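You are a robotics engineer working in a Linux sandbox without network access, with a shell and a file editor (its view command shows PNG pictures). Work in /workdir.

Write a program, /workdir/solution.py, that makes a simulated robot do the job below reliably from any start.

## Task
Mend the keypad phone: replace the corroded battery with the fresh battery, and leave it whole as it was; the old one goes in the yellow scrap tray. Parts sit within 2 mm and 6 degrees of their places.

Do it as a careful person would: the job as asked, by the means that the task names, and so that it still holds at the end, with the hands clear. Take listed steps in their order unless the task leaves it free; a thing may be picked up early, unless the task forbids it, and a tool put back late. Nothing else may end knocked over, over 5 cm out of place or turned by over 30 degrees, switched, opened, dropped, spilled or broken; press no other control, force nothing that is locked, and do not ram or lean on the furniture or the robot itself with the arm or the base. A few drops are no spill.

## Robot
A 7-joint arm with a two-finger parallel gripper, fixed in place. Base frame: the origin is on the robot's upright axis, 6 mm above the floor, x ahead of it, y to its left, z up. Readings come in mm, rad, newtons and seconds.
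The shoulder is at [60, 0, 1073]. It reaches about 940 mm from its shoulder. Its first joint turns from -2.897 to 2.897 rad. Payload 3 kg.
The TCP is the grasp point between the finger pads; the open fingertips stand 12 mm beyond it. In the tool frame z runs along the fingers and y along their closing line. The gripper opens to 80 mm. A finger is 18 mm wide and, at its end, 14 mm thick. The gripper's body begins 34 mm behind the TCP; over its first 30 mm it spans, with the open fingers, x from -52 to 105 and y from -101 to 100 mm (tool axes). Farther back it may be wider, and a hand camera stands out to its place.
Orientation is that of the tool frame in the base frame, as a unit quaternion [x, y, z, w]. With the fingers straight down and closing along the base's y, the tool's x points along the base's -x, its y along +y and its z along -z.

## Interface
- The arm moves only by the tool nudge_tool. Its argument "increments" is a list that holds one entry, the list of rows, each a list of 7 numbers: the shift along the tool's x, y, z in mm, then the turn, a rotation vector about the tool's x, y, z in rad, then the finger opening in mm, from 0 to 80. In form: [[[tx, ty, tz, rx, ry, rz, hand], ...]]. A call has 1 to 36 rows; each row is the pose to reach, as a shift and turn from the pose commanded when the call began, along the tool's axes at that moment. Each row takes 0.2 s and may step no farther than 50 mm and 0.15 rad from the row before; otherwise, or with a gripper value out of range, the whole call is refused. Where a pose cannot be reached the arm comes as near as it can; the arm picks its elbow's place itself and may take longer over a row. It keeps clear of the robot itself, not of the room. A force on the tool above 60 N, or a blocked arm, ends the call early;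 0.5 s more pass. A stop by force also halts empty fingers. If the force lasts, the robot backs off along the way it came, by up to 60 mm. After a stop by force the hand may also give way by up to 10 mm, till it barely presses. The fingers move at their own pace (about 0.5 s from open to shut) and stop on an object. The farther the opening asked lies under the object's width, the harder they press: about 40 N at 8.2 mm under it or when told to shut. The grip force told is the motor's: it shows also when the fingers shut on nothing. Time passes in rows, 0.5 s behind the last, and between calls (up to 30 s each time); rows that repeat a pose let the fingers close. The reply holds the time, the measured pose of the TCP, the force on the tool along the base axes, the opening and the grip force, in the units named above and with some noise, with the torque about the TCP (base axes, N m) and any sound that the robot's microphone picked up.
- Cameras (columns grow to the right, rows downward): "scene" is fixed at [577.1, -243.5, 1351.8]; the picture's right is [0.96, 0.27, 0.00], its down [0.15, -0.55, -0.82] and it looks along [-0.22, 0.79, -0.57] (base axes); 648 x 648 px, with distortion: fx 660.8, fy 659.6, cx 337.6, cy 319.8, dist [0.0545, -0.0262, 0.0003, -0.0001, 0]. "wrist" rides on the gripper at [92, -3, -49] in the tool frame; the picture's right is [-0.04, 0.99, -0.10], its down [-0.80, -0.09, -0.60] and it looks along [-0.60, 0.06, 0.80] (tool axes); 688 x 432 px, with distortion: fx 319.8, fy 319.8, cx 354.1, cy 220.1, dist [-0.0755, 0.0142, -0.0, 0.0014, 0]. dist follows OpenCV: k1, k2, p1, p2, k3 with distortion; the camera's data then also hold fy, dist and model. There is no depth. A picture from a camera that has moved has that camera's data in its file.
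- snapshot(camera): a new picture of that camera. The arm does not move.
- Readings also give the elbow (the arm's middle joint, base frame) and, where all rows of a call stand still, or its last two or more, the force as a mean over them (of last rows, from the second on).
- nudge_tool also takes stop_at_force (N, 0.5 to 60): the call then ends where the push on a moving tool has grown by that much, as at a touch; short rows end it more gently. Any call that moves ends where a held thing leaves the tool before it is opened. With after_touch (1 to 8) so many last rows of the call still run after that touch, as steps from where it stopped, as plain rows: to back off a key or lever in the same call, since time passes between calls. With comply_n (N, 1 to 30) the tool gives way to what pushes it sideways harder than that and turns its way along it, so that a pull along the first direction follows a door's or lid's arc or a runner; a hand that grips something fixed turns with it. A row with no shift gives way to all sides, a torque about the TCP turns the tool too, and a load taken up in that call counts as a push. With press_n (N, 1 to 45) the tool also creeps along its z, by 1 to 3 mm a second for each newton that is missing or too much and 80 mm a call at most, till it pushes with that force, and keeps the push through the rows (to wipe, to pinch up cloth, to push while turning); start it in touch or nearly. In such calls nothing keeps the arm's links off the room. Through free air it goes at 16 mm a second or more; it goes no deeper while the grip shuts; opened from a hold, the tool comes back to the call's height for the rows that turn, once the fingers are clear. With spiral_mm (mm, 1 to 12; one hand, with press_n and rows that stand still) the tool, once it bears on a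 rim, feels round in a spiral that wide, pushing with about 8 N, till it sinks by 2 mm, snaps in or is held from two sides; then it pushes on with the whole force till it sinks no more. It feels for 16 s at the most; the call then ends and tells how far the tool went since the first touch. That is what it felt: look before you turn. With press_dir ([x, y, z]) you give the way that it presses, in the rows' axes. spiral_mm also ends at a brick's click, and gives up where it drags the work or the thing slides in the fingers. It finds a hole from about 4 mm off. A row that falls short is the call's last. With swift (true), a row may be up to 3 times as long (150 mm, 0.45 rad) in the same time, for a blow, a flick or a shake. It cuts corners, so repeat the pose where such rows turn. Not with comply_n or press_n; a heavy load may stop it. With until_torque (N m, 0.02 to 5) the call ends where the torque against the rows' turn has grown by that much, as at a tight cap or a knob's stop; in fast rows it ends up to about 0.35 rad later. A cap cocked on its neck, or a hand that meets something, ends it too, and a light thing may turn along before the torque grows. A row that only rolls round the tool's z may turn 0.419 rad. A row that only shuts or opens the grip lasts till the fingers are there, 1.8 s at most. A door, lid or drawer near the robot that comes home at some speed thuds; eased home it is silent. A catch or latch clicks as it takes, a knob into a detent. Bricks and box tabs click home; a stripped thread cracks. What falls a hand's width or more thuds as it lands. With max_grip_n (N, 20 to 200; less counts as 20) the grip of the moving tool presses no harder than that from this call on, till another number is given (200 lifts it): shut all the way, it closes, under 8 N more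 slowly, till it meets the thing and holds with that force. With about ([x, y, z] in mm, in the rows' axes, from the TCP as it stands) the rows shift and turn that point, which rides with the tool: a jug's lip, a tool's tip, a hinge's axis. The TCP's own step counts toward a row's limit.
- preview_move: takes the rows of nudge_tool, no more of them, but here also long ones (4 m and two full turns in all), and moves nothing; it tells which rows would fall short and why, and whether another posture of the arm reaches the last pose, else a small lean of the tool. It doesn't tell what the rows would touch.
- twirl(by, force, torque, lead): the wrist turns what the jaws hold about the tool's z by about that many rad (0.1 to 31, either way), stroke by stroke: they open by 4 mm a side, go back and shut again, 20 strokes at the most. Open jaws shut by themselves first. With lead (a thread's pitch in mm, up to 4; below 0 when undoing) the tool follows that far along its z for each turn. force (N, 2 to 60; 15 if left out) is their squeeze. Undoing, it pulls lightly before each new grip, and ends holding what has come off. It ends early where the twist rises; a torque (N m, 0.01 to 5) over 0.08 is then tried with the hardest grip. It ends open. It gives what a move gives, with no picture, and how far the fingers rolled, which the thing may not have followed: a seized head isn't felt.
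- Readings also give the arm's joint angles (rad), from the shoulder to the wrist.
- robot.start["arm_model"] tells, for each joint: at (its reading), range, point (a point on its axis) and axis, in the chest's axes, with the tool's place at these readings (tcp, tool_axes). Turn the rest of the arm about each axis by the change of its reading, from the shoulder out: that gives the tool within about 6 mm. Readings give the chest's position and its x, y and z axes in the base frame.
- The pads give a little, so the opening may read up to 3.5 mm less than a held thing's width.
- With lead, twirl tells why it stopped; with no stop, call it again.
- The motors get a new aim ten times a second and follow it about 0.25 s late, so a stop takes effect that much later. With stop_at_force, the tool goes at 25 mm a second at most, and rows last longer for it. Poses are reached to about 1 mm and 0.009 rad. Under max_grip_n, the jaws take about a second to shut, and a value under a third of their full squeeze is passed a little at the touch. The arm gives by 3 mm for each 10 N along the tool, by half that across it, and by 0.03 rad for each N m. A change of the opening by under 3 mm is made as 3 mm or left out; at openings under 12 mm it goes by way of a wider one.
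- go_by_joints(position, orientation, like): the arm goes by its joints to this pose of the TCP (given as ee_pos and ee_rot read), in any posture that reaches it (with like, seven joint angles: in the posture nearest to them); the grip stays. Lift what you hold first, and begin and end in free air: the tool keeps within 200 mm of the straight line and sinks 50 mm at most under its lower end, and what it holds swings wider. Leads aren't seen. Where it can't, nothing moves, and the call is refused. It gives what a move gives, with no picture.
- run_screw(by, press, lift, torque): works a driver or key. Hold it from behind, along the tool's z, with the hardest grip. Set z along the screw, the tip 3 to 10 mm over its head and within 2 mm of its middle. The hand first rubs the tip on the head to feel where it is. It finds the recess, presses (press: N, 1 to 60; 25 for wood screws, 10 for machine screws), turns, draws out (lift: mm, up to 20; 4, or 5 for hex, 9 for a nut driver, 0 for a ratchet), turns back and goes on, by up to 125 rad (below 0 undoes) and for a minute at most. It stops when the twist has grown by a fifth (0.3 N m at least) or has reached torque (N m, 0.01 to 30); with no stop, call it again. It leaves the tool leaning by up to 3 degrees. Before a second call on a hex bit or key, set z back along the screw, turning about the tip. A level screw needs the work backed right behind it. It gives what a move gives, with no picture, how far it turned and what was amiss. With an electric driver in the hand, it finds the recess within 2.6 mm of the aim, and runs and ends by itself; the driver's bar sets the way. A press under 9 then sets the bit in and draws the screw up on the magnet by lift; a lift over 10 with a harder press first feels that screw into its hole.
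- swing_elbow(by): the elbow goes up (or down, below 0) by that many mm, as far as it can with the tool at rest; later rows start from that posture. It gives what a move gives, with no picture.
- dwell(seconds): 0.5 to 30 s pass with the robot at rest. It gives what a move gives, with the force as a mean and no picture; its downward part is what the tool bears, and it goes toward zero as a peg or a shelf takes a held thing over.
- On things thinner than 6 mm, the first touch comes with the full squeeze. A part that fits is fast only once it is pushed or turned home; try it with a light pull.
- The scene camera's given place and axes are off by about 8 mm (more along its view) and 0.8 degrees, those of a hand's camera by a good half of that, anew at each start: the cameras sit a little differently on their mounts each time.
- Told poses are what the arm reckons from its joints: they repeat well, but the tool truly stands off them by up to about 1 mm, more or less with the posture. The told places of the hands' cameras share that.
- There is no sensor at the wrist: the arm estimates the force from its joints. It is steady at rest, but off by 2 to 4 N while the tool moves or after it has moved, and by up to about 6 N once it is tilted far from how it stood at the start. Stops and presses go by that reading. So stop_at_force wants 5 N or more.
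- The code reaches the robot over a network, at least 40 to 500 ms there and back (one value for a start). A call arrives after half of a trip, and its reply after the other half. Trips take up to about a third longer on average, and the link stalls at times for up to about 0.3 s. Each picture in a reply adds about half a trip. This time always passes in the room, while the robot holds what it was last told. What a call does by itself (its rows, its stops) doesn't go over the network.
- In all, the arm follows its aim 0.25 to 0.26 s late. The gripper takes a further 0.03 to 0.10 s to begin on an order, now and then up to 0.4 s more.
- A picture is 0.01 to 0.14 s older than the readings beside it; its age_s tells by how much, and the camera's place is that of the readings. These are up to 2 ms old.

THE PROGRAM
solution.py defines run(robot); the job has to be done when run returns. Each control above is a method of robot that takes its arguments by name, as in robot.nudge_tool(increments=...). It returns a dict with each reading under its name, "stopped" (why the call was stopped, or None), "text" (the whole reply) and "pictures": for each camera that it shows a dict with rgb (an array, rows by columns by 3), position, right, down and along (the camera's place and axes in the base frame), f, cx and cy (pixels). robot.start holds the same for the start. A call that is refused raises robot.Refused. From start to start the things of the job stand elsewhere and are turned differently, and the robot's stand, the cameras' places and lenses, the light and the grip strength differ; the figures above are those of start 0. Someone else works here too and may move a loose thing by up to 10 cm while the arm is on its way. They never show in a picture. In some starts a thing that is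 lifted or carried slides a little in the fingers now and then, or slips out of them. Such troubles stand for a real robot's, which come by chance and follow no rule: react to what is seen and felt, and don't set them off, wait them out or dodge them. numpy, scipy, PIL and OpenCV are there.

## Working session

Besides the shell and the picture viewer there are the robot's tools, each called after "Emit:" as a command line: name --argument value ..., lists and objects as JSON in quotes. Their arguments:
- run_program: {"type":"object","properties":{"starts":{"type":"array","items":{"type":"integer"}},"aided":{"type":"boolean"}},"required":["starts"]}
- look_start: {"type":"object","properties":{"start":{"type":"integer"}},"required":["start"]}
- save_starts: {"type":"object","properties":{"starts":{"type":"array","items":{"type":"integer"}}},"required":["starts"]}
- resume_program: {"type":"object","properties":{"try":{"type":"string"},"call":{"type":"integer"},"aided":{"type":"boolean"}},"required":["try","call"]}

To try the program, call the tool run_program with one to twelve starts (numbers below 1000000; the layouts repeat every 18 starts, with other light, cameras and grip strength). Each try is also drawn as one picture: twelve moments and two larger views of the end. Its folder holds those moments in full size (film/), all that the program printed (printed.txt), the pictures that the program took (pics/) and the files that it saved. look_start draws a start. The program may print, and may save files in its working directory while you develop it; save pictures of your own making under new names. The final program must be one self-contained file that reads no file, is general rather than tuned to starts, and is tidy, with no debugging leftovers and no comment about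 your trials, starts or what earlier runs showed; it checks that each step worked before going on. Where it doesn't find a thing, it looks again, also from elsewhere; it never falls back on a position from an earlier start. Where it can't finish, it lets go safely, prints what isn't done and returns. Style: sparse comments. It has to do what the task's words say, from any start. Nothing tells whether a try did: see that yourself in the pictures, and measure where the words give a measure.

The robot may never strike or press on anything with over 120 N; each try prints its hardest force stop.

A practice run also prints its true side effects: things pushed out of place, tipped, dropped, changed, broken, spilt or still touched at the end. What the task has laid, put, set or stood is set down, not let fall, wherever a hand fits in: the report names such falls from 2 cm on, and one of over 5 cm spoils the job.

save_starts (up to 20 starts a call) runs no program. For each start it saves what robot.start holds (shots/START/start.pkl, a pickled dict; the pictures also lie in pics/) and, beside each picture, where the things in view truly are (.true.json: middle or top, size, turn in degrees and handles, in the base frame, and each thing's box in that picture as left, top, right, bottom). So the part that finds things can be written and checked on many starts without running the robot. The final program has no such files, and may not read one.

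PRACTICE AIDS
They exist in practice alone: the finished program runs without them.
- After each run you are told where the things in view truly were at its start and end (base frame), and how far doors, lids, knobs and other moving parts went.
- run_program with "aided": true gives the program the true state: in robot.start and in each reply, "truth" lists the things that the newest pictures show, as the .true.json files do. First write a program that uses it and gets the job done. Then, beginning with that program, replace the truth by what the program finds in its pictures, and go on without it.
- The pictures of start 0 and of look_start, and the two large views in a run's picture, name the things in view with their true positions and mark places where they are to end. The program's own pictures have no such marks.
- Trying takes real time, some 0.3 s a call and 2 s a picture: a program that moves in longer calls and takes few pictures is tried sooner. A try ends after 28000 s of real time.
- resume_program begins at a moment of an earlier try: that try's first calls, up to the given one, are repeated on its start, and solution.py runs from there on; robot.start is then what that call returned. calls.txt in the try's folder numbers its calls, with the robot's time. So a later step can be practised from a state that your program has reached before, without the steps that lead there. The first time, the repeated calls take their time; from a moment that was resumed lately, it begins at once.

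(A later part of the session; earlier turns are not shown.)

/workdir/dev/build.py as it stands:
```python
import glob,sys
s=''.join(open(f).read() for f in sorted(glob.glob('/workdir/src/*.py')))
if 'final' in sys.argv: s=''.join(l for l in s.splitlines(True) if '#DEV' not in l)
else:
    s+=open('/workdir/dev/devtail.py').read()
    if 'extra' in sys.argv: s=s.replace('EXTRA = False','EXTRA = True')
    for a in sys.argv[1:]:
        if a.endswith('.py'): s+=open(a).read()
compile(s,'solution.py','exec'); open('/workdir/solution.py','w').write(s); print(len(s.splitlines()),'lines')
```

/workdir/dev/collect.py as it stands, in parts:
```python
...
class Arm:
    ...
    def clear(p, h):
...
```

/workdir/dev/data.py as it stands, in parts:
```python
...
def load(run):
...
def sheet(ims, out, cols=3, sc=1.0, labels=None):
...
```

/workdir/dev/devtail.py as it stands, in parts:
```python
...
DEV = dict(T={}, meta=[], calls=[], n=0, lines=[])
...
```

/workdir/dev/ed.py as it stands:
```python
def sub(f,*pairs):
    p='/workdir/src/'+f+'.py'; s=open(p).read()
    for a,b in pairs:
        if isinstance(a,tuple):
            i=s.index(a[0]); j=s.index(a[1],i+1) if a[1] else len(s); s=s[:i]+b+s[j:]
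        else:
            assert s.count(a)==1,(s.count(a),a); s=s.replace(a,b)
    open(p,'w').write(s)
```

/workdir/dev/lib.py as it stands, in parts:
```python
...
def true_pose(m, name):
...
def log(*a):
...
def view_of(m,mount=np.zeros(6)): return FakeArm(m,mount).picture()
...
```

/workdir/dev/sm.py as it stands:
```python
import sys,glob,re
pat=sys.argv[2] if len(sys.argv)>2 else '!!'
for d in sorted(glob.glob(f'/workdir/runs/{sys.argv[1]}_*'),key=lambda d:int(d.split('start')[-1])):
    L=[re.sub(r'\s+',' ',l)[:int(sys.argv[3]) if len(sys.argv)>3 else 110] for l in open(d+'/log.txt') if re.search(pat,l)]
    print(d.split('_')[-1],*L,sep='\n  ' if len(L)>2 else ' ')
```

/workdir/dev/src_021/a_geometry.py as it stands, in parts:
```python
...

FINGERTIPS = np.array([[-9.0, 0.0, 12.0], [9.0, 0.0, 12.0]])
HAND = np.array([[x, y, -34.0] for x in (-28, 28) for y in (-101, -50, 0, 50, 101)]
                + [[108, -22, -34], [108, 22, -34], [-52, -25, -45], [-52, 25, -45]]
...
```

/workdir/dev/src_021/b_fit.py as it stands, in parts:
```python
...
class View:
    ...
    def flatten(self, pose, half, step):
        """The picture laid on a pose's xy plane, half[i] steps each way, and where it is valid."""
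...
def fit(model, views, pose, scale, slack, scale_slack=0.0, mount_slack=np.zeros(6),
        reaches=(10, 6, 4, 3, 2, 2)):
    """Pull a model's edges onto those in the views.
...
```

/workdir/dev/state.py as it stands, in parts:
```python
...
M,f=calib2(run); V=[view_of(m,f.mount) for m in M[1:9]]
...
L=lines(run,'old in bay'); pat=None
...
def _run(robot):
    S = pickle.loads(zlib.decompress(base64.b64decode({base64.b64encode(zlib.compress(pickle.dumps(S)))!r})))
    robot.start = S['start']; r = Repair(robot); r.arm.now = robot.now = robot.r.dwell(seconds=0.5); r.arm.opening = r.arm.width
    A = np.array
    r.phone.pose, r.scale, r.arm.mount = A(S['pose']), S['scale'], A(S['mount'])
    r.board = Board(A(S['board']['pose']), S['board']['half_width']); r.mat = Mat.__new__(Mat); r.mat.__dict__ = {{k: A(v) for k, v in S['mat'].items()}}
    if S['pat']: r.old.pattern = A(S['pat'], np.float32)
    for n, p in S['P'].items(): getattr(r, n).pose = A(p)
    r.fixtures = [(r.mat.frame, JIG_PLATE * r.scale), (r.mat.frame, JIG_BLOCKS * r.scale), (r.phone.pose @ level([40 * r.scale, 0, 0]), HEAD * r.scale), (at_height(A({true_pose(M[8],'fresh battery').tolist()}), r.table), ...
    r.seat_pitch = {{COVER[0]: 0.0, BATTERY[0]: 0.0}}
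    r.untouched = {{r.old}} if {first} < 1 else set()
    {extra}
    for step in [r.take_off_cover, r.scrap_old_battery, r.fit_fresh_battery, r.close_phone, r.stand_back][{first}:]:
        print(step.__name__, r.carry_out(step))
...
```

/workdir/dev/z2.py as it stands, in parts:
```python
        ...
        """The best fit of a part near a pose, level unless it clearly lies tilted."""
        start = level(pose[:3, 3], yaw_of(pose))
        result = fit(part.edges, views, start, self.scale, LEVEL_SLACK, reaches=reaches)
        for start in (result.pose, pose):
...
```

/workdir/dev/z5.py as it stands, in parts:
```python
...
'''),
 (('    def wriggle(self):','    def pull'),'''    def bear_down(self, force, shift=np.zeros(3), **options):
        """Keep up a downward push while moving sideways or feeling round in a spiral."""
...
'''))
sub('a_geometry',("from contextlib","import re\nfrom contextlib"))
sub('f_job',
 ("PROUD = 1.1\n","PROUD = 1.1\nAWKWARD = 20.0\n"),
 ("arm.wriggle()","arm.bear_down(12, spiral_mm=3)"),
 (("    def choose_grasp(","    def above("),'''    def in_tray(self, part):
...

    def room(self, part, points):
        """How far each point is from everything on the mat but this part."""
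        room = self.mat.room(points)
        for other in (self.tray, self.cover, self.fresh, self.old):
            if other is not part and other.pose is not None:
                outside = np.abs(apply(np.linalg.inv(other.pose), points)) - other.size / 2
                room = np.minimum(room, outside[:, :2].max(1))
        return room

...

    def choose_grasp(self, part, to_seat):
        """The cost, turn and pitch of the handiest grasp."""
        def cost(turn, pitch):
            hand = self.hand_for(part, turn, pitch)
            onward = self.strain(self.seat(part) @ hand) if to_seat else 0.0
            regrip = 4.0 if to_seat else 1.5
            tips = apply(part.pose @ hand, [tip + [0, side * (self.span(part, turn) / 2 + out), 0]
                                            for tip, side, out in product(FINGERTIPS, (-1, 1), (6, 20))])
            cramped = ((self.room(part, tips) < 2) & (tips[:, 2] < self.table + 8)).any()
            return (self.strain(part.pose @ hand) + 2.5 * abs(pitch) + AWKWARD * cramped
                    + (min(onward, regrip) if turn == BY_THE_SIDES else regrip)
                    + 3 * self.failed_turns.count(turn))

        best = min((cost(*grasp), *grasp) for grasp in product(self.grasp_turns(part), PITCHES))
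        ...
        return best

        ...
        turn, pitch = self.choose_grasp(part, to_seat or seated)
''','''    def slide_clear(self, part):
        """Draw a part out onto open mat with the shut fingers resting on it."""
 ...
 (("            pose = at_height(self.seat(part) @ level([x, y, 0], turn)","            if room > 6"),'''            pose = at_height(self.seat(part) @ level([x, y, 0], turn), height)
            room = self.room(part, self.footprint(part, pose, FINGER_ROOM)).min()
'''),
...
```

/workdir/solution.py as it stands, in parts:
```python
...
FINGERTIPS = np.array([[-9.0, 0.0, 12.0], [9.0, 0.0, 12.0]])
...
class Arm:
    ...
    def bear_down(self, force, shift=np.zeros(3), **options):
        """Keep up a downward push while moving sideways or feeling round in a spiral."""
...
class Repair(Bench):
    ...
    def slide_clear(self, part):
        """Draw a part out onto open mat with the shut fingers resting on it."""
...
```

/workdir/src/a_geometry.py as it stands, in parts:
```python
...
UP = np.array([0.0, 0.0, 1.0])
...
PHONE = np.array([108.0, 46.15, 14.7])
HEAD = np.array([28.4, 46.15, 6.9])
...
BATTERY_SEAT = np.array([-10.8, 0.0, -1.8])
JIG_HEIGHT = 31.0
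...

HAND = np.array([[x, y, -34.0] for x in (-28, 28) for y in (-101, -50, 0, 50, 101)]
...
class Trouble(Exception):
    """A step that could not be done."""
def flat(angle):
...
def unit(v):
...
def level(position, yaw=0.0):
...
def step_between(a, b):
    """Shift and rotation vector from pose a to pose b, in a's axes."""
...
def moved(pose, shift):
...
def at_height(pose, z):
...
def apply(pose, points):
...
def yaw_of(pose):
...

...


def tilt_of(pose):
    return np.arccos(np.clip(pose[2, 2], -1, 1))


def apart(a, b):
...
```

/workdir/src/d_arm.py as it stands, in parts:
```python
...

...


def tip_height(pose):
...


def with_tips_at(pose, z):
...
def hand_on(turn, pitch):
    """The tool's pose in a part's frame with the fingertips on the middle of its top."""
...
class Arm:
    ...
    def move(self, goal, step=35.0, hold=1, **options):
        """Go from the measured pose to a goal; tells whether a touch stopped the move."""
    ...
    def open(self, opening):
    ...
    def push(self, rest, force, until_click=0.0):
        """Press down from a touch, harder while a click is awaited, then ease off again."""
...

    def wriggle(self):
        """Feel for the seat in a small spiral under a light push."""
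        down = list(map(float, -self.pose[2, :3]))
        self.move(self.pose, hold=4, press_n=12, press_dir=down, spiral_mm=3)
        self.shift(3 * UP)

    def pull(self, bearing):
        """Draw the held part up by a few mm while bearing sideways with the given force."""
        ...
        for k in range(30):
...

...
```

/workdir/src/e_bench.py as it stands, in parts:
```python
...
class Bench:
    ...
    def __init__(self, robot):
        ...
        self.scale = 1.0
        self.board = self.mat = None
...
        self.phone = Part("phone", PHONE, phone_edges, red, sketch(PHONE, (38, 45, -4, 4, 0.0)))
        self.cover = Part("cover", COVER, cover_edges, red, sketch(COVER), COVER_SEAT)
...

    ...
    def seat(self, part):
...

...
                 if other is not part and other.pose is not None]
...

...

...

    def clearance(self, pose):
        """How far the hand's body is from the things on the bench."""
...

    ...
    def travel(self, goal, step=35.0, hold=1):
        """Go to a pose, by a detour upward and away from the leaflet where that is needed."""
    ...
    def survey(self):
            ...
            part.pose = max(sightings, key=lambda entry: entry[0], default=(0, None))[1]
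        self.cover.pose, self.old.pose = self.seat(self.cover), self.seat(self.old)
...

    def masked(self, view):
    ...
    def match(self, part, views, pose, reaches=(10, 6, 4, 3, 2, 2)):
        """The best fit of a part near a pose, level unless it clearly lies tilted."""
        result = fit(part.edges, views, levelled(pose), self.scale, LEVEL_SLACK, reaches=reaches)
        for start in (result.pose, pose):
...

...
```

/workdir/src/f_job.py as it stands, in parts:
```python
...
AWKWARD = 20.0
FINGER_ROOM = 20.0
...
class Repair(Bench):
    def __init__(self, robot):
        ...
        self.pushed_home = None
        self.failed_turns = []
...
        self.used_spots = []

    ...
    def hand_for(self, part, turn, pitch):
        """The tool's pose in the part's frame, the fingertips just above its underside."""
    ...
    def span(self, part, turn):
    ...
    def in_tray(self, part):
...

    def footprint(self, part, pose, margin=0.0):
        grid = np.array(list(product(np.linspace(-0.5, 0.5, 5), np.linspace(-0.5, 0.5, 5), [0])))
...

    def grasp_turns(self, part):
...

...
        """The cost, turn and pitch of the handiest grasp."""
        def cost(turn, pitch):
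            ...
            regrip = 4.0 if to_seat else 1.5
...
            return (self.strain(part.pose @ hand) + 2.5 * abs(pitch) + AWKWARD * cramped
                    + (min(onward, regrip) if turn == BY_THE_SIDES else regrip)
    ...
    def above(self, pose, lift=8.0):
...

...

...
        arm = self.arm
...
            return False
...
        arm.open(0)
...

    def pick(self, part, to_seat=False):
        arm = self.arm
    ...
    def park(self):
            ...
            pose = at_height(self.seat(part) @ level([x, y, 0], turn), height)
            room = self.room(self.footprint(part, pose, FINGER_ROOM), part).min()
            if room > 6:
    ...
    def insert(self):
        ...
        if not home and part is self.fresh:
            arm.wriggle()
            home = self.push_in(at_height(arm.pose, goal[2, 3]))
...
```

View /workdir/pics/m.png

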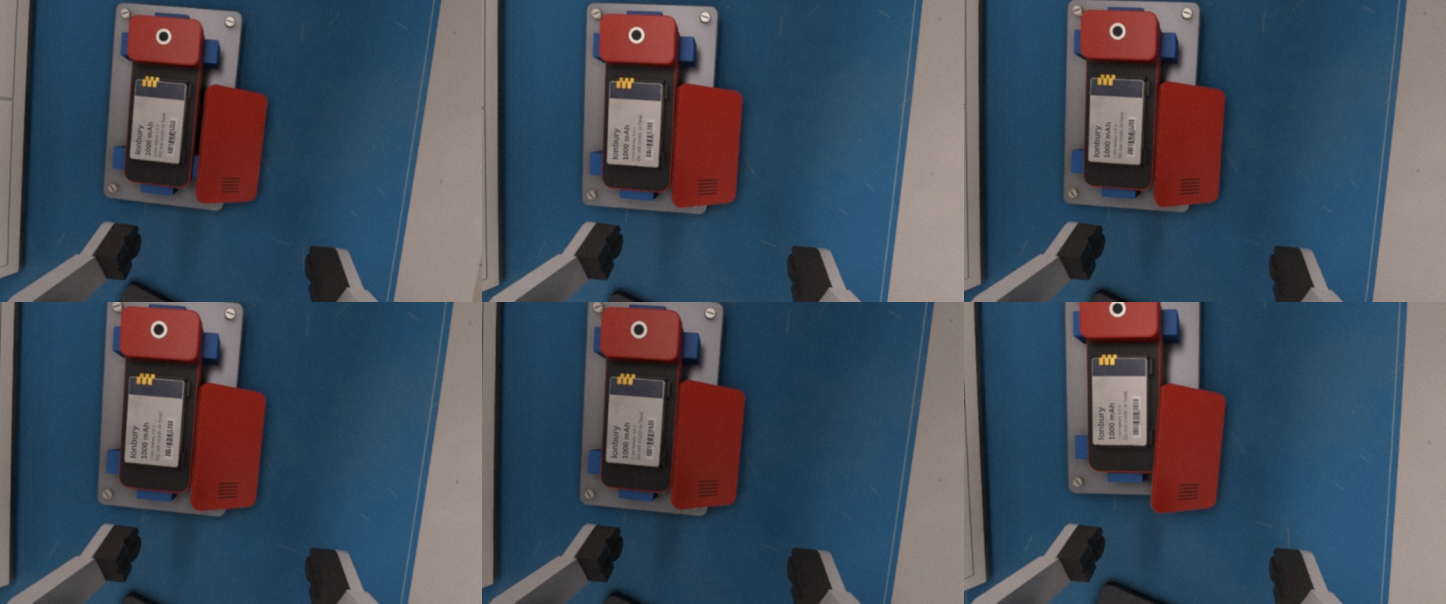

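```bash
cd /workdir/dev && cat > t11.py <<'E'
from lib import *
import pickle
C=pickle.load(open('calib.pkl','rb')); out=[];L=[]
for run in ('021_start17','021_start14','021_start4'):
    pose,s,mount=C[run]; v=view_of(load(run)[7],mount)
    im=v.flatten(at_height(pose,pose[2,3]-23*s),(225,150),0.4*s)[0].clip(0,255).astype(np.uint8)
    for (a,b),c in (((74,44),(0,255,0)),((63,32),(255,255,0))): cv2.rectangle(im,(225-int(a*2.5),150-int(b*2.5)),(225+int(a*2.5),150+int(b*2.5)),c,1)
    out.append(im);L.append(round(s,3))
sheet(out,'/workdir/pics/m.png',3,1.0,L)
E
python3 t11.py
cat > z6.py <<'E'
from ed import sub
sub('a_geometry',
 ("JIG_HEIGHT = 31.0\n","""JIG_HEIGHT = 31.0
JIG_PLATE = np.array([148.0, 88.0, 8.0])
JIG_BLOCKS = np.array([126.0, 64.0, 22.0])
BATTERY_STAND = np.array([28.0, 24.0, 14.0])
"""),
 ("FINGERTIPS = np.array([[-9.0, 0.0, 12.0], [9.0, 0.0, 12.0]])\n",""))
sub('d_arm',
 ('''def tip_height(pose):
    return apply(pose, FINGERTIPS)[:, 2].min()
''','''def fingertips(pose, opening=0.0):
    reach = opening / 2 + np.array([0, 14])
    return apply(pose, list(product((-9, 9), np.r_[-reach, reach], [12])))


def tip_height(pose):
    return fingertips(pose)[:, 2].min()
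'''),
 (('    def bear_down(','    def pull'),'''    def wriggle(self):
        """Feel for the seat in a small spiral under a light push."""
        down = list(map(float, -self.pose[2, :3]))
        self.move(self.pose, hold=4, press_n=12, press_dir=down, spiral_mm=3)
        self.shift(3 * UP)

'''))
sub('e_bench',
 ("        self.board = self.mat = None\n","        self.board = self.mat = None\n        self.fixtures = []\n"),
 ('''    def clearance(self, pose):''','''    def boxes(self, points, part):
        """For everything on the mat but this part: its top, and how far each point is from it."""
        loose = [(other.pose, other.size) for other in (self.tray, self.cover, self.fresh, self.old)
                 if other is not part and other.pose is not None]
        for pose, size in self.fixtures + loose:
            outside = np.abs(apply(np.linalg.inv(levelled(pose)), points)) - size / 2
            yield max(pose[2, 3], self.table + size[2]), outside[:, :2].max(1)

    def room(self, points, part):
        return np.min([self.mat.room(points), *(gaps for _, gaps in self.boxes(points, part))], axis=0)

    def ground(self, points, part):
        """The height of whatever stands at or right beside each point."""
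        heights = self.table + 5.0 * (self.mat.room(points) < 2)
        for top, gaps in self.boxes(points, part):
            heights = np.where(gaps < 2, np.maximum(heights, top), heights)
        return heights

    def clearance(self, pose):'''),
 ("start = level(pose[:3, 3], yaw_of(pose))\n        result = fit(part.edges, views, start,","result = fit(part.edges, views, levelled(pose),"),
 ('''        self.cover.pose, self.old.pose = self.seat(self.cover), self.seat(self.old)
''','''        self.cover.pose, self.old.pose = self.seat(self.cover), self.seat(self.old)
        head = self.phone.pose @ level([(PHONE[0] - HEAD[0]) / 2 * self.scale, 0, 0])
        self.fixtures = [(pose, size * self.scale) for pose, size in
                         ((self.mat.frame, JIG_PLATE), (self.mat.frame, JIG_BLOCKS), (head, HEAD))]
        if self.fresh.pose is not None:
            self.fixtures.append((at_height(self.fresh.pose, self.table), BATTERY_STAND))
'''))
sub('a_geometry',('''def tilt_of(pose):''','''def levelled(pose):
    return level(pose[:3, 3], yaw_of(pose))


def tilt_of(pose):'''))
sub('f_job',
 ("arm.bear_down(12, spiral_mm=3)","arm.wriggle()"),
 ("        self.failed_turns = []\n","        self.failed_turns = []\n        self.pushes = []\n"),
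 (("    def room(self, part","    def footprint"),""),
 (("            tips = apply(part.pose @ hand","            return (self.strain"),
 '''            tips = fingertips(part.pose @ hand, self.span(part, turn) + 12)
            cramped = not seated and (tips[:, 2] < self.ground(tips, part) - 0.5).any()
'''),
 ("def choose_grasp(self, part, to_seat):","def choose_grasp(self, part, to_seat, seated):"),
 ("self.room(part, self.footprint(part, pose, FINGER_ROOM))","self.room(self.footprint(part, pose, FINGER_ROOM), part)"),
 (("    def slide_clear(","    def pick("),'''    def push_plans(self, part):
        """Ways to push a part along the mat, each as its cost, side, tool pose and shift."""
        height = part.size[2] * self.scale
        slants = ((0, 0), (0, -9), (0, 9), (-0.3, 0), (0.3, 0))
        for side, (veer, aside), distance in product(np.arange(4) * np.pi / 2, slants, range(25, 150, 20)):
            face = part.pose @ level(np.zeros(3), side)
            face = face @ level([-self.span(part, side + np.pi / 2) / 2, aside, 0])
            way = flat(yaw_of(face) + veer)
            end = at_height(moved(levelled(part.pose), distance * way), self.table + height)
            swept = np.vstack([self.footprint(part, part.pose) + t * way for t in range(10, distance + 1, 10)])
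            blocked = (self.ground(swept, part) > swept[:, 2] - height + 3).sum()
            crowded = np.mean(self.room(self.footprint(part, end, FINGER_ROOM), part) < 8)
            tried = sum(apart(pose, part.pose) < 15 and side == earlier for pose, earlier in self.pushes)
            regrasp = min(self.strain(end @ self.hand_for(part, turn, 0.0)) for turn in self.grasp_turns(part))
            cost = distance / 100 + abs(aside) / 20 + blocked / 6 + 10 * crowded + 3 * tried + min(regrasp, 3)
            for turn, pitch in product(np.arange(4) * np.pi / 2, (0, 0.25, 0.5)):
                start = levelled(face) @ level([-19, 0, 0]) @ hand_on(turn, pitch)
                track = np.vstack([fingertips(start) + t * way for t in range(0, distance + 11, 5)])
                tips = self.ground(track, part).max() + 2
                if tips < face[2, 3] - 2:
                    start, shift = with_tips_at(start, tips), (distance + 10) * way
                    strain = self.strain(start) + self.strain(moved(start, shift))
                    yield cost + strain + 2 * pitch + abs(np.sin(turn)), side, start, shift

    def push_clear(self, part):
        """Push a part out onto open mat with the shut fingers; tells whether there was a way."""
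        arm = self.arm
        plans = [plan for plan in self.push_plans(part) if plan[0] < AWKWARD]
        if not plans:
            return False
        _, side, start, shift = min(plans, key=lambda plan: plan[0])
        log('slide', part.name, _, np.degrees(side), shift @ levelled(part.pose)[:3, :3], step_between(levelled(part.pose), start), tip_height(start) - self.table)  #DEV
        self.pushes.append((part.pose, side))
        self.travel(self.above(start))
        arm.open(0)
        arm.move(start, step=2, stop_at_force=8)
        if arm.pose[2, 3] < start[2, 3] + 1.5:
            arm.move(moved(start, shift), step=4, stop_at_force=9)
            log('   touch', arm.pose[:3, 3] - start[:3, 3] - shift, arm.now['stopped'])  #DEV
            part.pose = moved(part.pose, arm.pose[:3, 3] - start[:3, 3])
            arm.shift(-4 * unit(shift), hold=0)
        arm.move(self.above(arm.pose), step=12)
        return True

    def plan_pick(self, part, to_seat, seated):
        """The turn and pitch for a grasp; a part that lies awkwardly is first pushed clear."""
        cost, turn, pitch = self.choose_grasp(part, to_seat or seated, seated)
        awkward = cost >= AWKWARD or tilt_of(part.pose) > 0.28 or len(self.failed_turns) > 1
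        if awkward and not seated and not self.in_tray(part) and self.push_clear(part):
            self.failed_turns.clear()
            raise Trouble(f"the {part.name} lay awkwardly and had to be pushed aside")
        if cost == np.inf:
            raise Trouble(f"the {part.name} is out of the hand's reach")
        return turn, pitch

'''))
sub('../dev/state',("    r.seat_pitch =","""    r.fixtures = [(r.mat.frame, JIG_PLATE * r.scale), (r.mat.frame, JIG_BLOCKS * r.scale), (r.phone.pose @ level([40 * r.scale, 0, 0]), HEAD * r.scale), (at_height(A({true_pose(M[8],'fresh battery').tolist()}), r.table), BATTERY_STAND)]
    r.seat_pitch ="""))
E
python3 z6.py && python3 state.py 024_start32 3 pass
```

```text
1468 lines
```

View /workdir/pics/m.png

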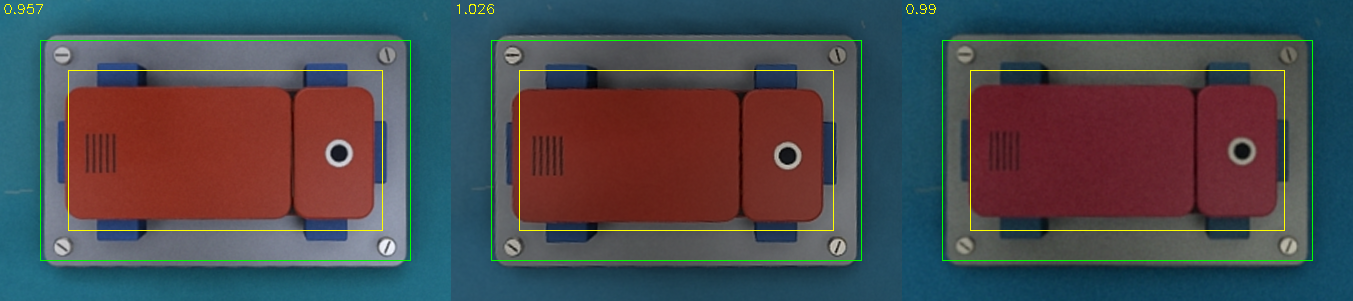

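Emit:
resume_program --try "024_start32" --call 151 --aided true

```text
start 32: the program ran to its end; ended at 300 s after 77 calls; force stops 0; side effects: none; picture: runs/028_start32/film.png
truly, at the start (base frame, mm): fresh battery middle [297.0, 745.0, 765.0], turned -73.0 degrees; red keypad phone middle [418.0, 579.0, 774.0], turned -52.0 degrees; battery cover middle [409.0, 590.0, 777.0], turned -52.0 degrees; scrap top [526.0, 422.0, 752.0], turned -65.0 degrees; yellow scrap tray middle [526.0, 422.0, 761.0], turned -65.0 degrees; eye cup middle [596.0, 219.0, 758.0], turned -78.0 degrees
truly, at the end (base frame, mm): red keypad phone middle [418.0, 579.0, 774.0], turned -52.0 degrees; battery cover middle [409.0, 590.0, 777.0], turned -51.0 degrees; corroded battery middle [525.0, 424.0, 755.0], turned -40.0 degrees; scrap top [526.0, 422.0, 752.0], turned -65.0 degrees; battery rest middle [298.0, 741.0, 756.0], turned -73.0 degrees; yellow scrap tray middle [526.0, 422.0, 761.0], turned -65.0 degrees; leaflet middle [626.0, 665.0, 881.0], turned -51.0 degrees
[12] Trouble: the cover lay awkwardly and had to be pushed aside.
[24] Trouble: the cover lay awkwardly and had to be pushed aside.
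[74] close_phone True
[76] stand_back True
calls 76 pics 16 cpu 5
```

```bash
cd /workdir/dev && python3 sm.py 028 'slide|touch|located cover|grasp cover|!!' 150 | head -30; python3 state.py 024_start36 0 pass
```

```text
start32
  [6/p2] located cover [363.5 564.9 767.4 -51.6 29.3] ('truth', [-1.5, -1.1, -10.6], -52.0, 30) 
  [6/p2] grasp cover [ 0. -15.] inf -29.72 -10.27 
  [6/p2] slide cover 1.3 180.0 [-90.76 -28.07 0. ] [59.38 0. 4.27 3.14 -0. 0. ] 10.19 
  [10/p2] touch [ 0.16 -0.02 0.65] None 
  [12/p2] !! Trouble: the cover lay awkwardly and had to be pushed aside. 
  [20/p5] located cover [332.7 628.1 762.5 -87.4 10.8] ('truth', [-0.3, 0.1, -4.5], -87.0, 10) 
  [20/p5] grasp cover [180. 0.] 20.0 115.73 25.28 
  [20/p5] slide cover 1.16 0.0 [109.86 -33.98 0. ] [-59.32 -0. 0.94 3.14 -0. 0. ] 2.0 
  [24/p5] !! Trouble: the cover lay awkwardly and had to be pushed aside. 
  [32/p8] located cover [332.8 628.1 762.8 -87.3 10.7] ('truth', [-0.2, 0.1, -4.2], -87.0, 10) 
  [32/p8] grasp cover [180. 30.] 2.12 10.72 5.35 
  [74/p14] located cover [409.4 590.4 781.2 -51.2 0. ] ('truth', [0.4, 0.4, 0.2], -51.0, 0) 
  [74/p14] !! close_phone True 
  [76/p15] !! stand_back True 
1468 lines
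```

Emit:
resume_program --try "024_start36" --call 43 --aided true

```text
start 36: the program ran to its end; ended at 421 s after 259 calls; force stops 1, the hardest at 60 N; side effects: none; picture: runs/029_start36/film.png
truly, at the start (base frame, mm): fresh battery middle [299.0, 505.0, 753.0], turned -53.0 degrees; red keypad phone middle [436.0, 491.0, 758.0], turned -52.0 degrees; battery cover middle [427.0, 502.0, 762.0], turned -52.0 degrees; scrap top [570.0, 325.0, 738.0], turned -47.0 degrees; battery rest middle [300.0, 500.0, 742.0], turned -54.0 degrees
truly, at the end (base frame, mm): red keypad phone middle [436.0, 491.0, 758.0], turned -52.0 degrees; battery cover middle [427.0, 502.0, 762.0], turned -52.0 degrees; corroded battery middle [564.0, 335.0, 741.0], turned -44.0 degrees; scrap top [577.0, 321.0, 738.0], turned -45.0 degrees; battery rest middle [300.0, 500.0, 742.0], turned -54.0 degrees; yellow scrap tray middle [577.0, 321.0, 747.0], turned -45.0 degrees; leaflet middle [662.0, 529.0, 867.0], turned -48.0 degrees; eye cup middle [557.0, 110.0, 744.0], turned -101.0 degrees
[12] Trouble: the cover lay awkwardly and had to be pushed aside.
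[26] Trouble: the cover lay awkwardly and had to be pushed aside.
[34] take_off_cover True
[54] Trouble: the part slipped out of the fingers.
[75] Trouble: the part slipped out of the fingers.
[85] scrap_old_battery True
[101] Trouble: the part slipped out of the fingers.
[116] Trouble: the part slipped out of the fingers.
[166] fit_fresh_battery True
[176] Trouble: a finger finds no room beside the cover.
[193] Trouble: the arm was stopped: stopped in row 1: the force on the tool passed its limit at 60 N (the readings are from after the stop); the commanded pose is now the measured one.
[207] Trouble: the cover lay awkwardly and had to be pushed aside.
[256] close_phone True
[258] stand_back True
calls 258 pics 60 cpu 16
```

```bash
cd /workdir/dev && python3 sm.py 029 'slide|touch|located cover|grasp cover|!!' 150 | head -30; python3 state.py 024_start35 3 pass
```

```text
start36
  [6/p2] located cover [393.3 462.4 752.4 -51.5 31.5] ('truth', [-2.7, -1.6, -12.6], -52.0, 32) 
  [6/p2] grasp cover [ 0. -15.] inf -31.21 -13.57 
  [6/p2] slide cover 1.87 0.0 [109.86 -33.98 0. ] [-58.27 0. 4.05 3.14 -0. 0. ] 9.96 
  [10/p2] touch [0.45 0.17 0.31] None 
  [12/p2] !! Trouble: the cover lay awkwardly and had to be pushed aside. 
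  [20/p5] located cover [448.9 390.7 746.3 -29.7 12.3] ('truth', [-1.1, -0.3, -4.7], -30.0, 12) 
  [20/p5] grasp cover [180. 0.] 20.0 171.69 22.23 
  [20/p5] slide cover 1.42 270.0 [ -0.01 -55. 0. ] [ 9.01 40.33 11.99 2.09 -2.09 0.26] 9.96 
  [24/p5] touch [ 0.09 0.28 -0.14] None 
  [26/p5] !! Trouble: the cover lay awkwardly and had to be pushed aside. 
  [34/p8] located cover [439. 381.4 741.6 -37.7 0. ] ('truth', [-1.0, 0.4, 0.6], -38.0, 0) 
  [34/p8] !! take_off_cover True 
  [54/p12] !! Trouble: the part slipped out of the fingers. 
  [75/p17] !! Trouble: the part slipped out of the fingers. 
  [85/p21] !! scrap_old_battery True 
  [101/p25] !! Trouble: the part slipped out of the fingers. 
  [116/p29] !! Trouble: the part slipped out of the fingers. 
  [166/p38] !! fit_fresh_battery True 
  [172/p41] located cover [438.7 381.5 741.5 -37.7 0. ] ('truth', [-1.3, 0.5, 0.5], -38.0, 0) 
  [172/p41] grasp cover [ 0. 20.] 4.87 76.88 18.46 
  [176/p42] !! Trouble: a finger finds no room beside the cover. 
  [184/p45] located cover [438.9 381.5 742.1 -37.7 0. ] ('truth', [-1.1, 0.5, 1.1], -38.0, 0) 
  [184/p45] grasp cover [ 0. 20.] 7.87 76.79 19.07 
  [193/p46] !! Trouble: the arm was stopped: stopped in row 1: the force on the tool passed its limit at 60 N (the readings are from after the stop); th
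  [201/p49] located cover [454.8 379.5 741.8 -20.5 0. ] ('truth', [-1.2, 0.5, 0.8], -21.0, 0) 
  [201/p49] grasp cover [ 0. 20.] 10.89 104.84 16.67 
  [201/p49] slide cover 3.17 0.0 [ 33.44 -10.34 0. ] [-58.27 0. 6.86 0. -3.14 -0. ] 2.0 
  [205/p49] touch [ 0.27 -0.19 -0.27] None 
  [207/p49] !! Trouble: the cover lay awkwardly and had to be pushed aside. 
1468 lines
```

Emit:
resume_program --try "024_start35" --call 169 --aided true

```text
start 35: the program ran to its end; ended at 348 s after 76 calls; force stops 0; side effects: none; picture: runs/030_start35/film.png
truly, at the start (base frame, mm): fresh battery middle [254.0, 745.0, 757.0], turned 133.0 degrees; red keypad phone middle [381.0, 610.0, 763.0], turned -40.0 degrees; battery cover middle [370.0, 619.0, 766.0], turned -40.0 degrees; scrap top [504.0, 475.0, 743.0], turned -45.0 degrees; yellow scrap tray middle [504.0, 475.0, 752.0], turned -45.0 degrees
truly, at the end (base frame, mm): red keypad phone middle [381.0, 610.0, 763.0], turned -40.0 degrees; battery cover middle [370.0, 619.0, 766.0], turned -40.0 degrees; corroded battery middle [502.0, 477.0, 746.0], turned -50.0 degrees; scrap top [504.0, 475.0, 743.0], turned -45.0 degrees; yellow scrap tray middle [504.0, 475.0, 752.0], turned -45.0 degrees; battery rest middle [250.0, 746.0, 747.0], turned -53.0 degrees; leaflet middle [566.0, 745.0, 872.0], turned -25.0 degrees
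[12] Trouble: the cover lay awkwardly and had to be pushed aside.
[24] Trouble: a finger finds no room beside the cover.
[73] close_phone True
[75] stand_back True
calls 75 pics 17 cpu 3
```

```bash
cd /workdir/dev && python3 sm.py 030 'slide|touch|located cover|grasp cover|!!' 150 | head -30
```

```text
start35
  [6/p2] located cover [360.1 521.9 747.2 -40.1 0. ] ('truth', [0.1, -0.1, 1.2], -40.0, 0) 
  [6/p2] grasp cover [180. 0.] 20.0 190.13 18.12 
  [6/p2] slide cover 0.45 180.0 [-52.54 -16.25 0. ] [56.59 0. 7.36 3.14 0. 0. ] 2.0 
  [10/p2] touch [ 0.46 0.74 -0.03] None 
  [12/p2] !! Trouble: the cover lay awkwardly and had to be pushed aside. 
  [20/p5] located cover [322.8 545.1 747.1 -41.3 0. ] ('truth', [-0.2, 0.1, 1.1], -41.0, 0) 
  [20/p5] grasp cover [180. 0.] 0.0 187.07 18.09 
  [24/p6] !! Trouble: a finger finds no room beside the cover. 
  [32/p9] located cover [322.8 545. 747. -41.3 0. ] ('truth', [-0.2, 0.0, 1.0], -41.0, 0) 
  [32/p9] grasp cover [180. 0.] 3.0 187.13 17.92 
  [73/p15] located cover [369.9 618.9 769.9 -40.5 0. ] ('truth', [-0.1, -0.1, 0.9], -40.0, 0) 
  [73/p15] !! close_phone True 
  [75/p16] !! stand_back True 
```

```bash
cd /workdir/dev && ls; wc -l ../src/* 2>/dev/null || wc -l src/*; cat build.py; cat ed.py
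```

```text
base.py
base2.py
build.py
calib.pkl
collect.py
data.py
devtail.py
e1.py
e10.py
e11.py
e12.py
e2.py
e3.py
e4.py
e5.py
e6.py
e7.py
e8.py
e9.py
ed.py
lib.py
mont.py
sm.py
src_021
state.py
t1.py
t10.py
t11.py
t2.py
t3.py
t4.py
t5.py
t6.py
t7.py
t8.py
t9.py
tmp_state.py
truths.py
z1.py
z2.py
z3.py
z4.py
z5.py
z6.py
  103 ../src/a_geometry.py
  233 ../src/b_fit.py
  221 ../src/c_find.py
  179 ../src/d_arm.py
  268 ../src/e_bench.py
  406 ../src/f_job.py
 1410 total
import glob,sys
s=''.join(open(f).read() for f in sorted(glob.glob('/workdir/src/*.py')))
if 'final' in sys.argv: s=''.join(l for l in s.splitlines(True) if '#DEV' not in l)
else:
    s+=open('/workdir/dev/devtail.py').read()
    if 'extra' in sys.argv: s=s.replace('EXTRA = False','EXTRA = True')
    for a in sys.argv[1:]:
        if a.endswith('.py'): s+=open(a).read()
compile(s,'solution.py','exec'); open('/workdir/solution.py','w').write(s); print(len(s.splitlines()),'lines')
def sub(f,*pairs):
    p='/workdir/src/'+f+'.py'; s=open(p).read()
    for a,b in pairs:
        if isinstance(a,tuple):
            i=s.index(a[0]); j=s.index(a[1],i+1) if a[1] else len(s); s=s[:i]+b+s[j:]
        else:
            assert s.count(a)==1,(s.count(a),a); s=s.replace(a,b)
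    open(p,'w').write(s)
```

```bash
cd /workdir/dev && python3 build.py && cat ../src/a_geometry.py ../src/b_fit.py
```

```text
1452 lines
"""Swap the battery of a keypad phone that lies face down in a jig.

Lengths are in mm. A part's frame has its origin in the middle of its top face,
x toward the phone's lens end and z out of that face.
"""
import re
from contextlib import suppress
from dataclasses import dataclass
from itertools import combinations, product

import cv2
import numpy as np
from scipy import ndimage
from scipy.spatial.transform import Rotation

UP = np.array([0.0, 0.0, 1.0])

# Length, width and height at nominal size; the true scale is measured on the phone.
PHONE = np.array([108.0, 46.15, 14.7])
HEAD = np.array([28.4, 46.15, 6.9])
COVER = np.array([78.9, 46.2, 6.7])
BATTERY = np.array([51.3, 32.9, 5.3])
TRAY = np.array([122.0, 96.0, 25.0])
LENS_X = 41.55
GRILLE_X = -28.0
BAND_X = 15.0
COVER_SEAT = np.array([-14.55, 0.0, 0.0])
BATTERY_SEAT = np.array([-10.8, 0.0, -1.8])
JIG_HEIGHT = 31.0
JIG_PLATE = np.array([148.0, 88.0, 8.0])
JIG_BLOCKS = np.array([126.0, 64.0, 22.0])
BATTERY_STAND = np.array([28.0, 24.0, 14.0])

HAND = np.array([[x, y, -34.0] for x in (-28, 28) for y in (-101, -50, 0, 50, 101)]
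                + [[x, y, z] for x, z in ((108, -34), (68, -34), (-52, -45)) for y in (-24, 24)]
                + [[x, y, z] for x in (-65, 65) for y in (-65, 65) for z in (-130, -300)])


class Trouble(Exception):
    """A step that could not be done."""


def flat(angle):
    return np.array([np.cos(angle), np.sin(angle), 0.0])


def wrap(angle):
    return (angle + np.pi) % (2 * np.pi) - np.pi


def unit(v):
    return v / np.maximum(np.linalg.norm(v, axis=-1, keepdims=True), 1e-9)


def rigid(rotation, position):
    pose = np.eye(4)
    pose[:3, :3], pose[:3, 3] = rotation, position
    return pose


def level(position, yaw=0.0):
    return rigid(Rotation.from_euler("z", yaw).as_matrix(), position)


def offset(step):
    """The pose for a shift and a rotation vector."""
    return rigid(cv2.Rodrigues(np.array(step[3:6], float))[0], step[:3])


def step_between(a, b):
    """Shift and rotation vector from pose a to pose b, in a's axes."""
    change = np.linalg.inv(a) @ b
    return np.r_[change[:3, 3], Rotation.from_matrix(change[:3, :3]).as_rotvec()]


def moved(pose, shift):
    return rigid(pose[:3, :3], pose[:3, 3] + shift)


def at_height(pose, z):
    return moved(pose, (z - pose[2, 3]) * UP)


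def apply(pose, points):
    return np.asarray(points) @ pose[:3, :3].T + pose[:3, 3]


def yaw_of(pose):
    return np.arctan2(pose[1, 0], pose[0, 0])


def levelled(pose):
    return level(pose[:3, 3], yaw_of(pose))


def tilt_of(pose):
    return np.arccos(np.clip(pose[2, 2], -1, 1))


def apart(a, b):
    return np.linalg.norm(a[:2, 3] - b[:2, 3])




# ---------------------------------------------------------------- measuring by edges

class View:
    """A picture with its camera; mount corrects the camera's told pose."""

    def __init__(self, picture, mount=np.zeros(6)):
        self.rgb = np.asarray(picture["rgb"], np.float32)
        axes = np.column_stack([picture[k] for k in ("right", "down", "along")])
        self.told = rigid(Rotation.from_matrix(axes).as_matrix(), picture["position"])
        self.focal = np.array([picture["f"], picture.get("fy", picture["f"])])
        self.centre = np.array([picture["cx"], picture["cy"]])
        self.dist = np.array(picture.get("dist", np.zeros(5)), float)
        self.mount = mount
        self.hidden = np.zeros(self.rgb.shape[:2], np.uint8)

    @property
    def pose(self):
        return self.told @ offset(self.mount)

    @property
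    def eye(self):
        return self.pose[:3, 3]

    def project(self, points):
        return self.pixels(apply(np.linalg.inv(self.pose), points))

    def pixels(self, local):
        xy = local[..., :2] / np.maximum(local[..., 2:], 1.0)
        x, y = xy[..., 0], xy[..., 1]
        r2 = np.minimum(x * x + y * y, 3.5)
        k1, k2, p1, p2, k3 = self.dist
        radial = np.maximum(1 + r2 * (k1 + r2 * (k2 + r2 * k3)), 0.7)
        skew = np.stack([2 * p1 * x * y + p2 * (r2 + 2 * x * x),
                         2 * p2 * x * y + p1 * (r2 + 2 * y * y)], -1)
        return (xy * radial[..., None] + np.clip(skew, -0.1, 0.1)) * self.focal + self.centre

    def rays(self, pixels):
        lens = (np.reshape(pixels, (-1, 1, 2)) - self.centre) / self.focal
        xy = cv2.undistortPointsIter(lens, np.eye(3), self.dist, None, None,
                                     (cv2.TERM_CRITERIA_COUNT, 20, 0))[:, 0]
        return unit(np.c_[xy, np.ones(len(xy))] @ self.pose[:3, :3].T)

    def on_plane(self, pixels, z):
        rays = self.rays(pixels)
        return self.eye + rays * (z - self.eye[2]) / np.minimum(rays[:, 2:], -1e-3)

    def shows(self, pixels, margin=1):
        far = np.array(self.rgb.shape[1::-1]) - 1 - margin
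        inside = np.clip(pixels, margin, far)
        column, row = np.moveaxis(inside.astype(int), -1, 0)
        return (inside == pixels).all(-1) & (self.hidden[row, column] == 0)

    def hide(self, solid):
        outline = cv2.convexHull(np.clip(self.project(solid), -3000, 3000).astype(np.int32))
        cv2.fillConvexPoly(self.hidden, outline, 1)

    def sample(self, pixels):
        return cv2.remap(self.rgb, pixels.astype(np.float32), None, cv2.INTER_CUBIC,
                         borderMode=cv2.BORDER_REPLICATE).clip(0)

    def flatten(self, pose, half, step):
        """The picture laid on a pose's xy plane, half[i] steps each way, and where it is valid."""
        x, y = np.meshgrid(*(np.arange(-h, h + 1) * step for h in half))
        pixels = self.project(apply(pose, np.dstack([x, y, 0 * x])))
        return self.sample(pixels), self.shows(pixels)


def redness(rgb):
    return (rgb[..., 0] - rgb[..., 1]) / (rgb[..., 0] + rgb[..., 1] + 12)


def ring(length, width, radius, z=0.0, x=0.0):
    """A rounded rectangle, anticlockwise from above."""
    corners = []
    for k, (sx, sy) in enumerate([(1, 1), (-1, 1), (-1, -1), (1, -1)]):
        a = (k + np.linspace(0, 1, 8)) * np.pi / 2
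        corners.append(np.c_[x + sx * (length / 2 - radius) + radius * np.cos(a),
                             sy * (width / 2 - radius) + radius * np.sin(a), np.full(8, z)])
    return np.vstack(corners)


def rounded_box(size, corner, top, bottom, x=0.0):
    """Points on a box with rounded corners and rounded top and bottom edges."""
    layers = []
    for a in np.linspace(0, np.pi / 2, 6):
        for inset, z in ((top * (1 - np.cos(a)), top * (np.sin(a) - 1)),
                         (bottom * (1 - np.cos(a)), bottom * (1 - np.sin(a)) - size[2])):
            layers.append(ring(size[0] - 2 * inset, size[1] - 2 * inset, corner - inset, z, x))
    return np.vstack(layers)


def trace(line, spacing=1.5, closed=True):
    """Evenly spaced points and tangents along a line."""
    line = np.array(line, float)
    if closed:
        line = np.vstack([line, line[:1]])
    run = np.r_[0, np.cumsum(np.linalg.norm(np.diff(line, axis=0), axis=1) + 1e-9)]
    marks = np.arange(spacing / 2, run[-1], spacing)
    before, points, after = (np.column_stack([np.interp(marks + d, run, c) for c in line.T])
                             for d in (-0.3, 0, 0.3))
    return points, unit(after - before)


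def silhouette(solid, eye):
    """The outline of a convex solid, anticlockwise as the eye sees it."""
    back = unit(eye - solid.mean(0))
    right = unit(np.cross([0.3, 1.0, 0.01], back))
    rays = solid - eye
    seen = np.c_[rays @ right, rays @ np.cross(back, right)] / -(rays @ back)[:, None]
    return trace(solid[cv2.convexHull(seen.astype(np.float32), returnPoints=False)[:, 0]])


PHONE_SOLID = rounded_box(PHONE, 6.0, 1.2, 1.8)
HEAD_SOLID = rounded_box(HEAD, 6.0, 1.2, 0.5, (PHONE[0] - HEAD[0]) / 2)
COVER_SOLID = rounded_box(COVER, 5.9, 1.1, 0.9)
BATTERY_SOLID = rounded_box(BATTERY, 1.6, 0.4, 0.6)
LENS_EDGE = (*trace(ring(6.16, 6.16, 3.08, 0.3, LENS_X)[::-1], 0.7), "light")
BAND_EDGE = (*trace([[BAND_X, -14, 0], [BAND_X, 14, 0]], 1.0, closed=False), "light")


# Each model lists (points, tangents, kind); the red or light side is on the left.
def phone_edges(eye):
    points, tangents = silhouette(PHONE_SOLID, eye)
    x, y, z = np.abs(points).T
    behind_blocks = (z > 7) & (((x > 25) & (x < 50)) | (y < 15))
    return [(points[~behind_blocks], tangents[~behind_blocks], "red"), LENS_EDGE]


def head_edges(eye):
    points, tangents = silhouette(HEAD_SOLID, eye)
    upper = points[:, 2] > -5
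    return [(points[upper], tangents[upper], "red"), LENS_EDGE]


def cover_edges(eye):
    return [(*silhouette(COVER_SOLID, eye), "red")]


def fresh_edges(eye):
    return [(*silhouette(BATTERY_SOLID, eye), "light"), BAND_EDGE]


def corroded_edges(eye):
    return [(*silhouette(BATTERY_SOLID, eye), "any")]


def find_edges(view, pixels, along, kind, reach):
    """How far outward each edge lies from its pixel, and whether there is one."""
    outward = np.c_[-along[:, 1], along[:, 0]]
    steps = np.arange(-reach - 2.5, reach + 2.6, 0.5)
    line = pixels[:, None] + outward[:, None] * steps[:, None]
    colour = sum(view.sample(line + along[:, None] * k) for k in (-1, 0, 1)) / 3
    smooth = ndimage.gaussian_filter1d(colour, 1.2, axis=1)
    inner, outer = smooth[:, 1:-9], smooth[:, 9:-1]
    falls = -2 * ndimage.gaussian_filter1d(colour, 1.5, axis=1, order=1)
    if kind == "red":
        fall = falls[..., 0] - falls[..., 1]
        merit = np.where(redness(inner) > 0.1, np.clip(redness(inner) - redness(outer), 0, 0.4), 0)
        merit *= np.clip((0.32 - redness(outer)) / 0.15, 0, 1)
    elif kind == "light":
        fall = -2 * ndimage.gaussian_filter1d(colour.min(-1), 1.5, axis=1, order=1)
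        merit = np.clip(1 - (outer.min(-1) + 8) / (inner.min(-1) + 8), 0, 0.6)
    else:
        fall, merit = np.abs(falls).max(-1), 1.0
    left, middle, right = fall[:, 4:-6], fall[:, 5:-5], fall[:, 6:-4]
    peak = (middle >= left) & (middle > right) & (middle > 2.5) & (merit > 0.1)
    score = peak * merit * np.sqrt(np.abs(middle)) * (1 - 0.4 * (steps[5:-5] / reach) ** 2)
    rows, best = np.arange(len(pixels)), score.argmax(1)
    a, b, c = left[rows, best], middle[rows, best], right[rows, best]
    distance = steps[5:-5][best] + 0.25 * (a - c) / np.minimum(a - 2 * b + c, -1e-6)
    return distance, outward, score[rows, best] > 0


@dataclass
class Fit:
    pose: np.ndarray
    scale: float
    mount: np.ndarray
    support: float


def fit(model, views, pose, scale, slack, scale_slack=0.0, mount_slack=np.zeros(6),
        reaches=(10, 6, 4, 3, 2, 2)):
    """Pull a model's edges onto those in the views.

    The slacks tell how far each value is expected to be off.
    Support is the share of edges that were found.
    """
    spread = np.maximum(np.r_[slack, scale_slack, mount_slack], 1e-7)
    probes = np.diag([1e-2] * 3 + [1e-4] * 4 + [1e-2] * 3 + [1e-4] * 3)
    state, support = np.zeros(13), 0.0

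    def to_camera(view, x):
        return np.linalg.inv(view.told @ offset(view.mount + x[7:])) @ pose @ offset(x)

    def draw(view, points, x):
        return view.pixels(apply(to_camera(view, x), points * (scale + x[6])))

    for reach in reaches:
        slopes, gaps, sought = [], [], 0
        for view in views:
            eye = np.linalg.inv(to_camera(view, state))[:3, 3] / (scale + state[6])
            for points, tangents, kind in model(eye):
                pixels = draw(view, points, state)
                keep = view.shows(pixels, 4)
                if not keep.any():
                    continue
                points, pixels = points[keep], pixels[keep]
                along = unit(draw(view, points + 0.1 * tangents[keep], state) - pixels)
                gap, outward, found = find_edges(view, pixels, along, kind, reach)
                slope = np.zeros((len(points), 13))
                for k in np.flatnonzero(spread > 1e-7):
                    shift = draw(view, points, state + probes[k]) - pixels
                    slope[:, k] = (shift * outward).sum(1) / probes[k, k]
                slopes.append(slope[found])
                gaps.append(gap[found])
                sought += len(points)
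        if sum(map(len, gaps)) < 15:
            support = 0.0
            break
        slope, gap, change = np.vstack(slopes) * spread, np.concatenate(gaps), np.zeros(13)
        for width in np.linspace(reach, max(0.5, reach / 5), 5):
            weight = 0.5 / (1 + ((gap - slope @ change) / width) ** 2) ** 2
            change = np.linalg.solve(slope.T * weight @ slope + np.eye(13),
                                     slope.T * weight @ gap - state / spread)
        state += change * spread
        support = (np.abs(gap - slope @ change) < 1.0).sum() / sought
        fit.res = gap - slope @ change; fit.sought = sought  #DEV
    return Fit(pose @ offset(state), scale + state[6], views[0].mount + state[7:], support)
```

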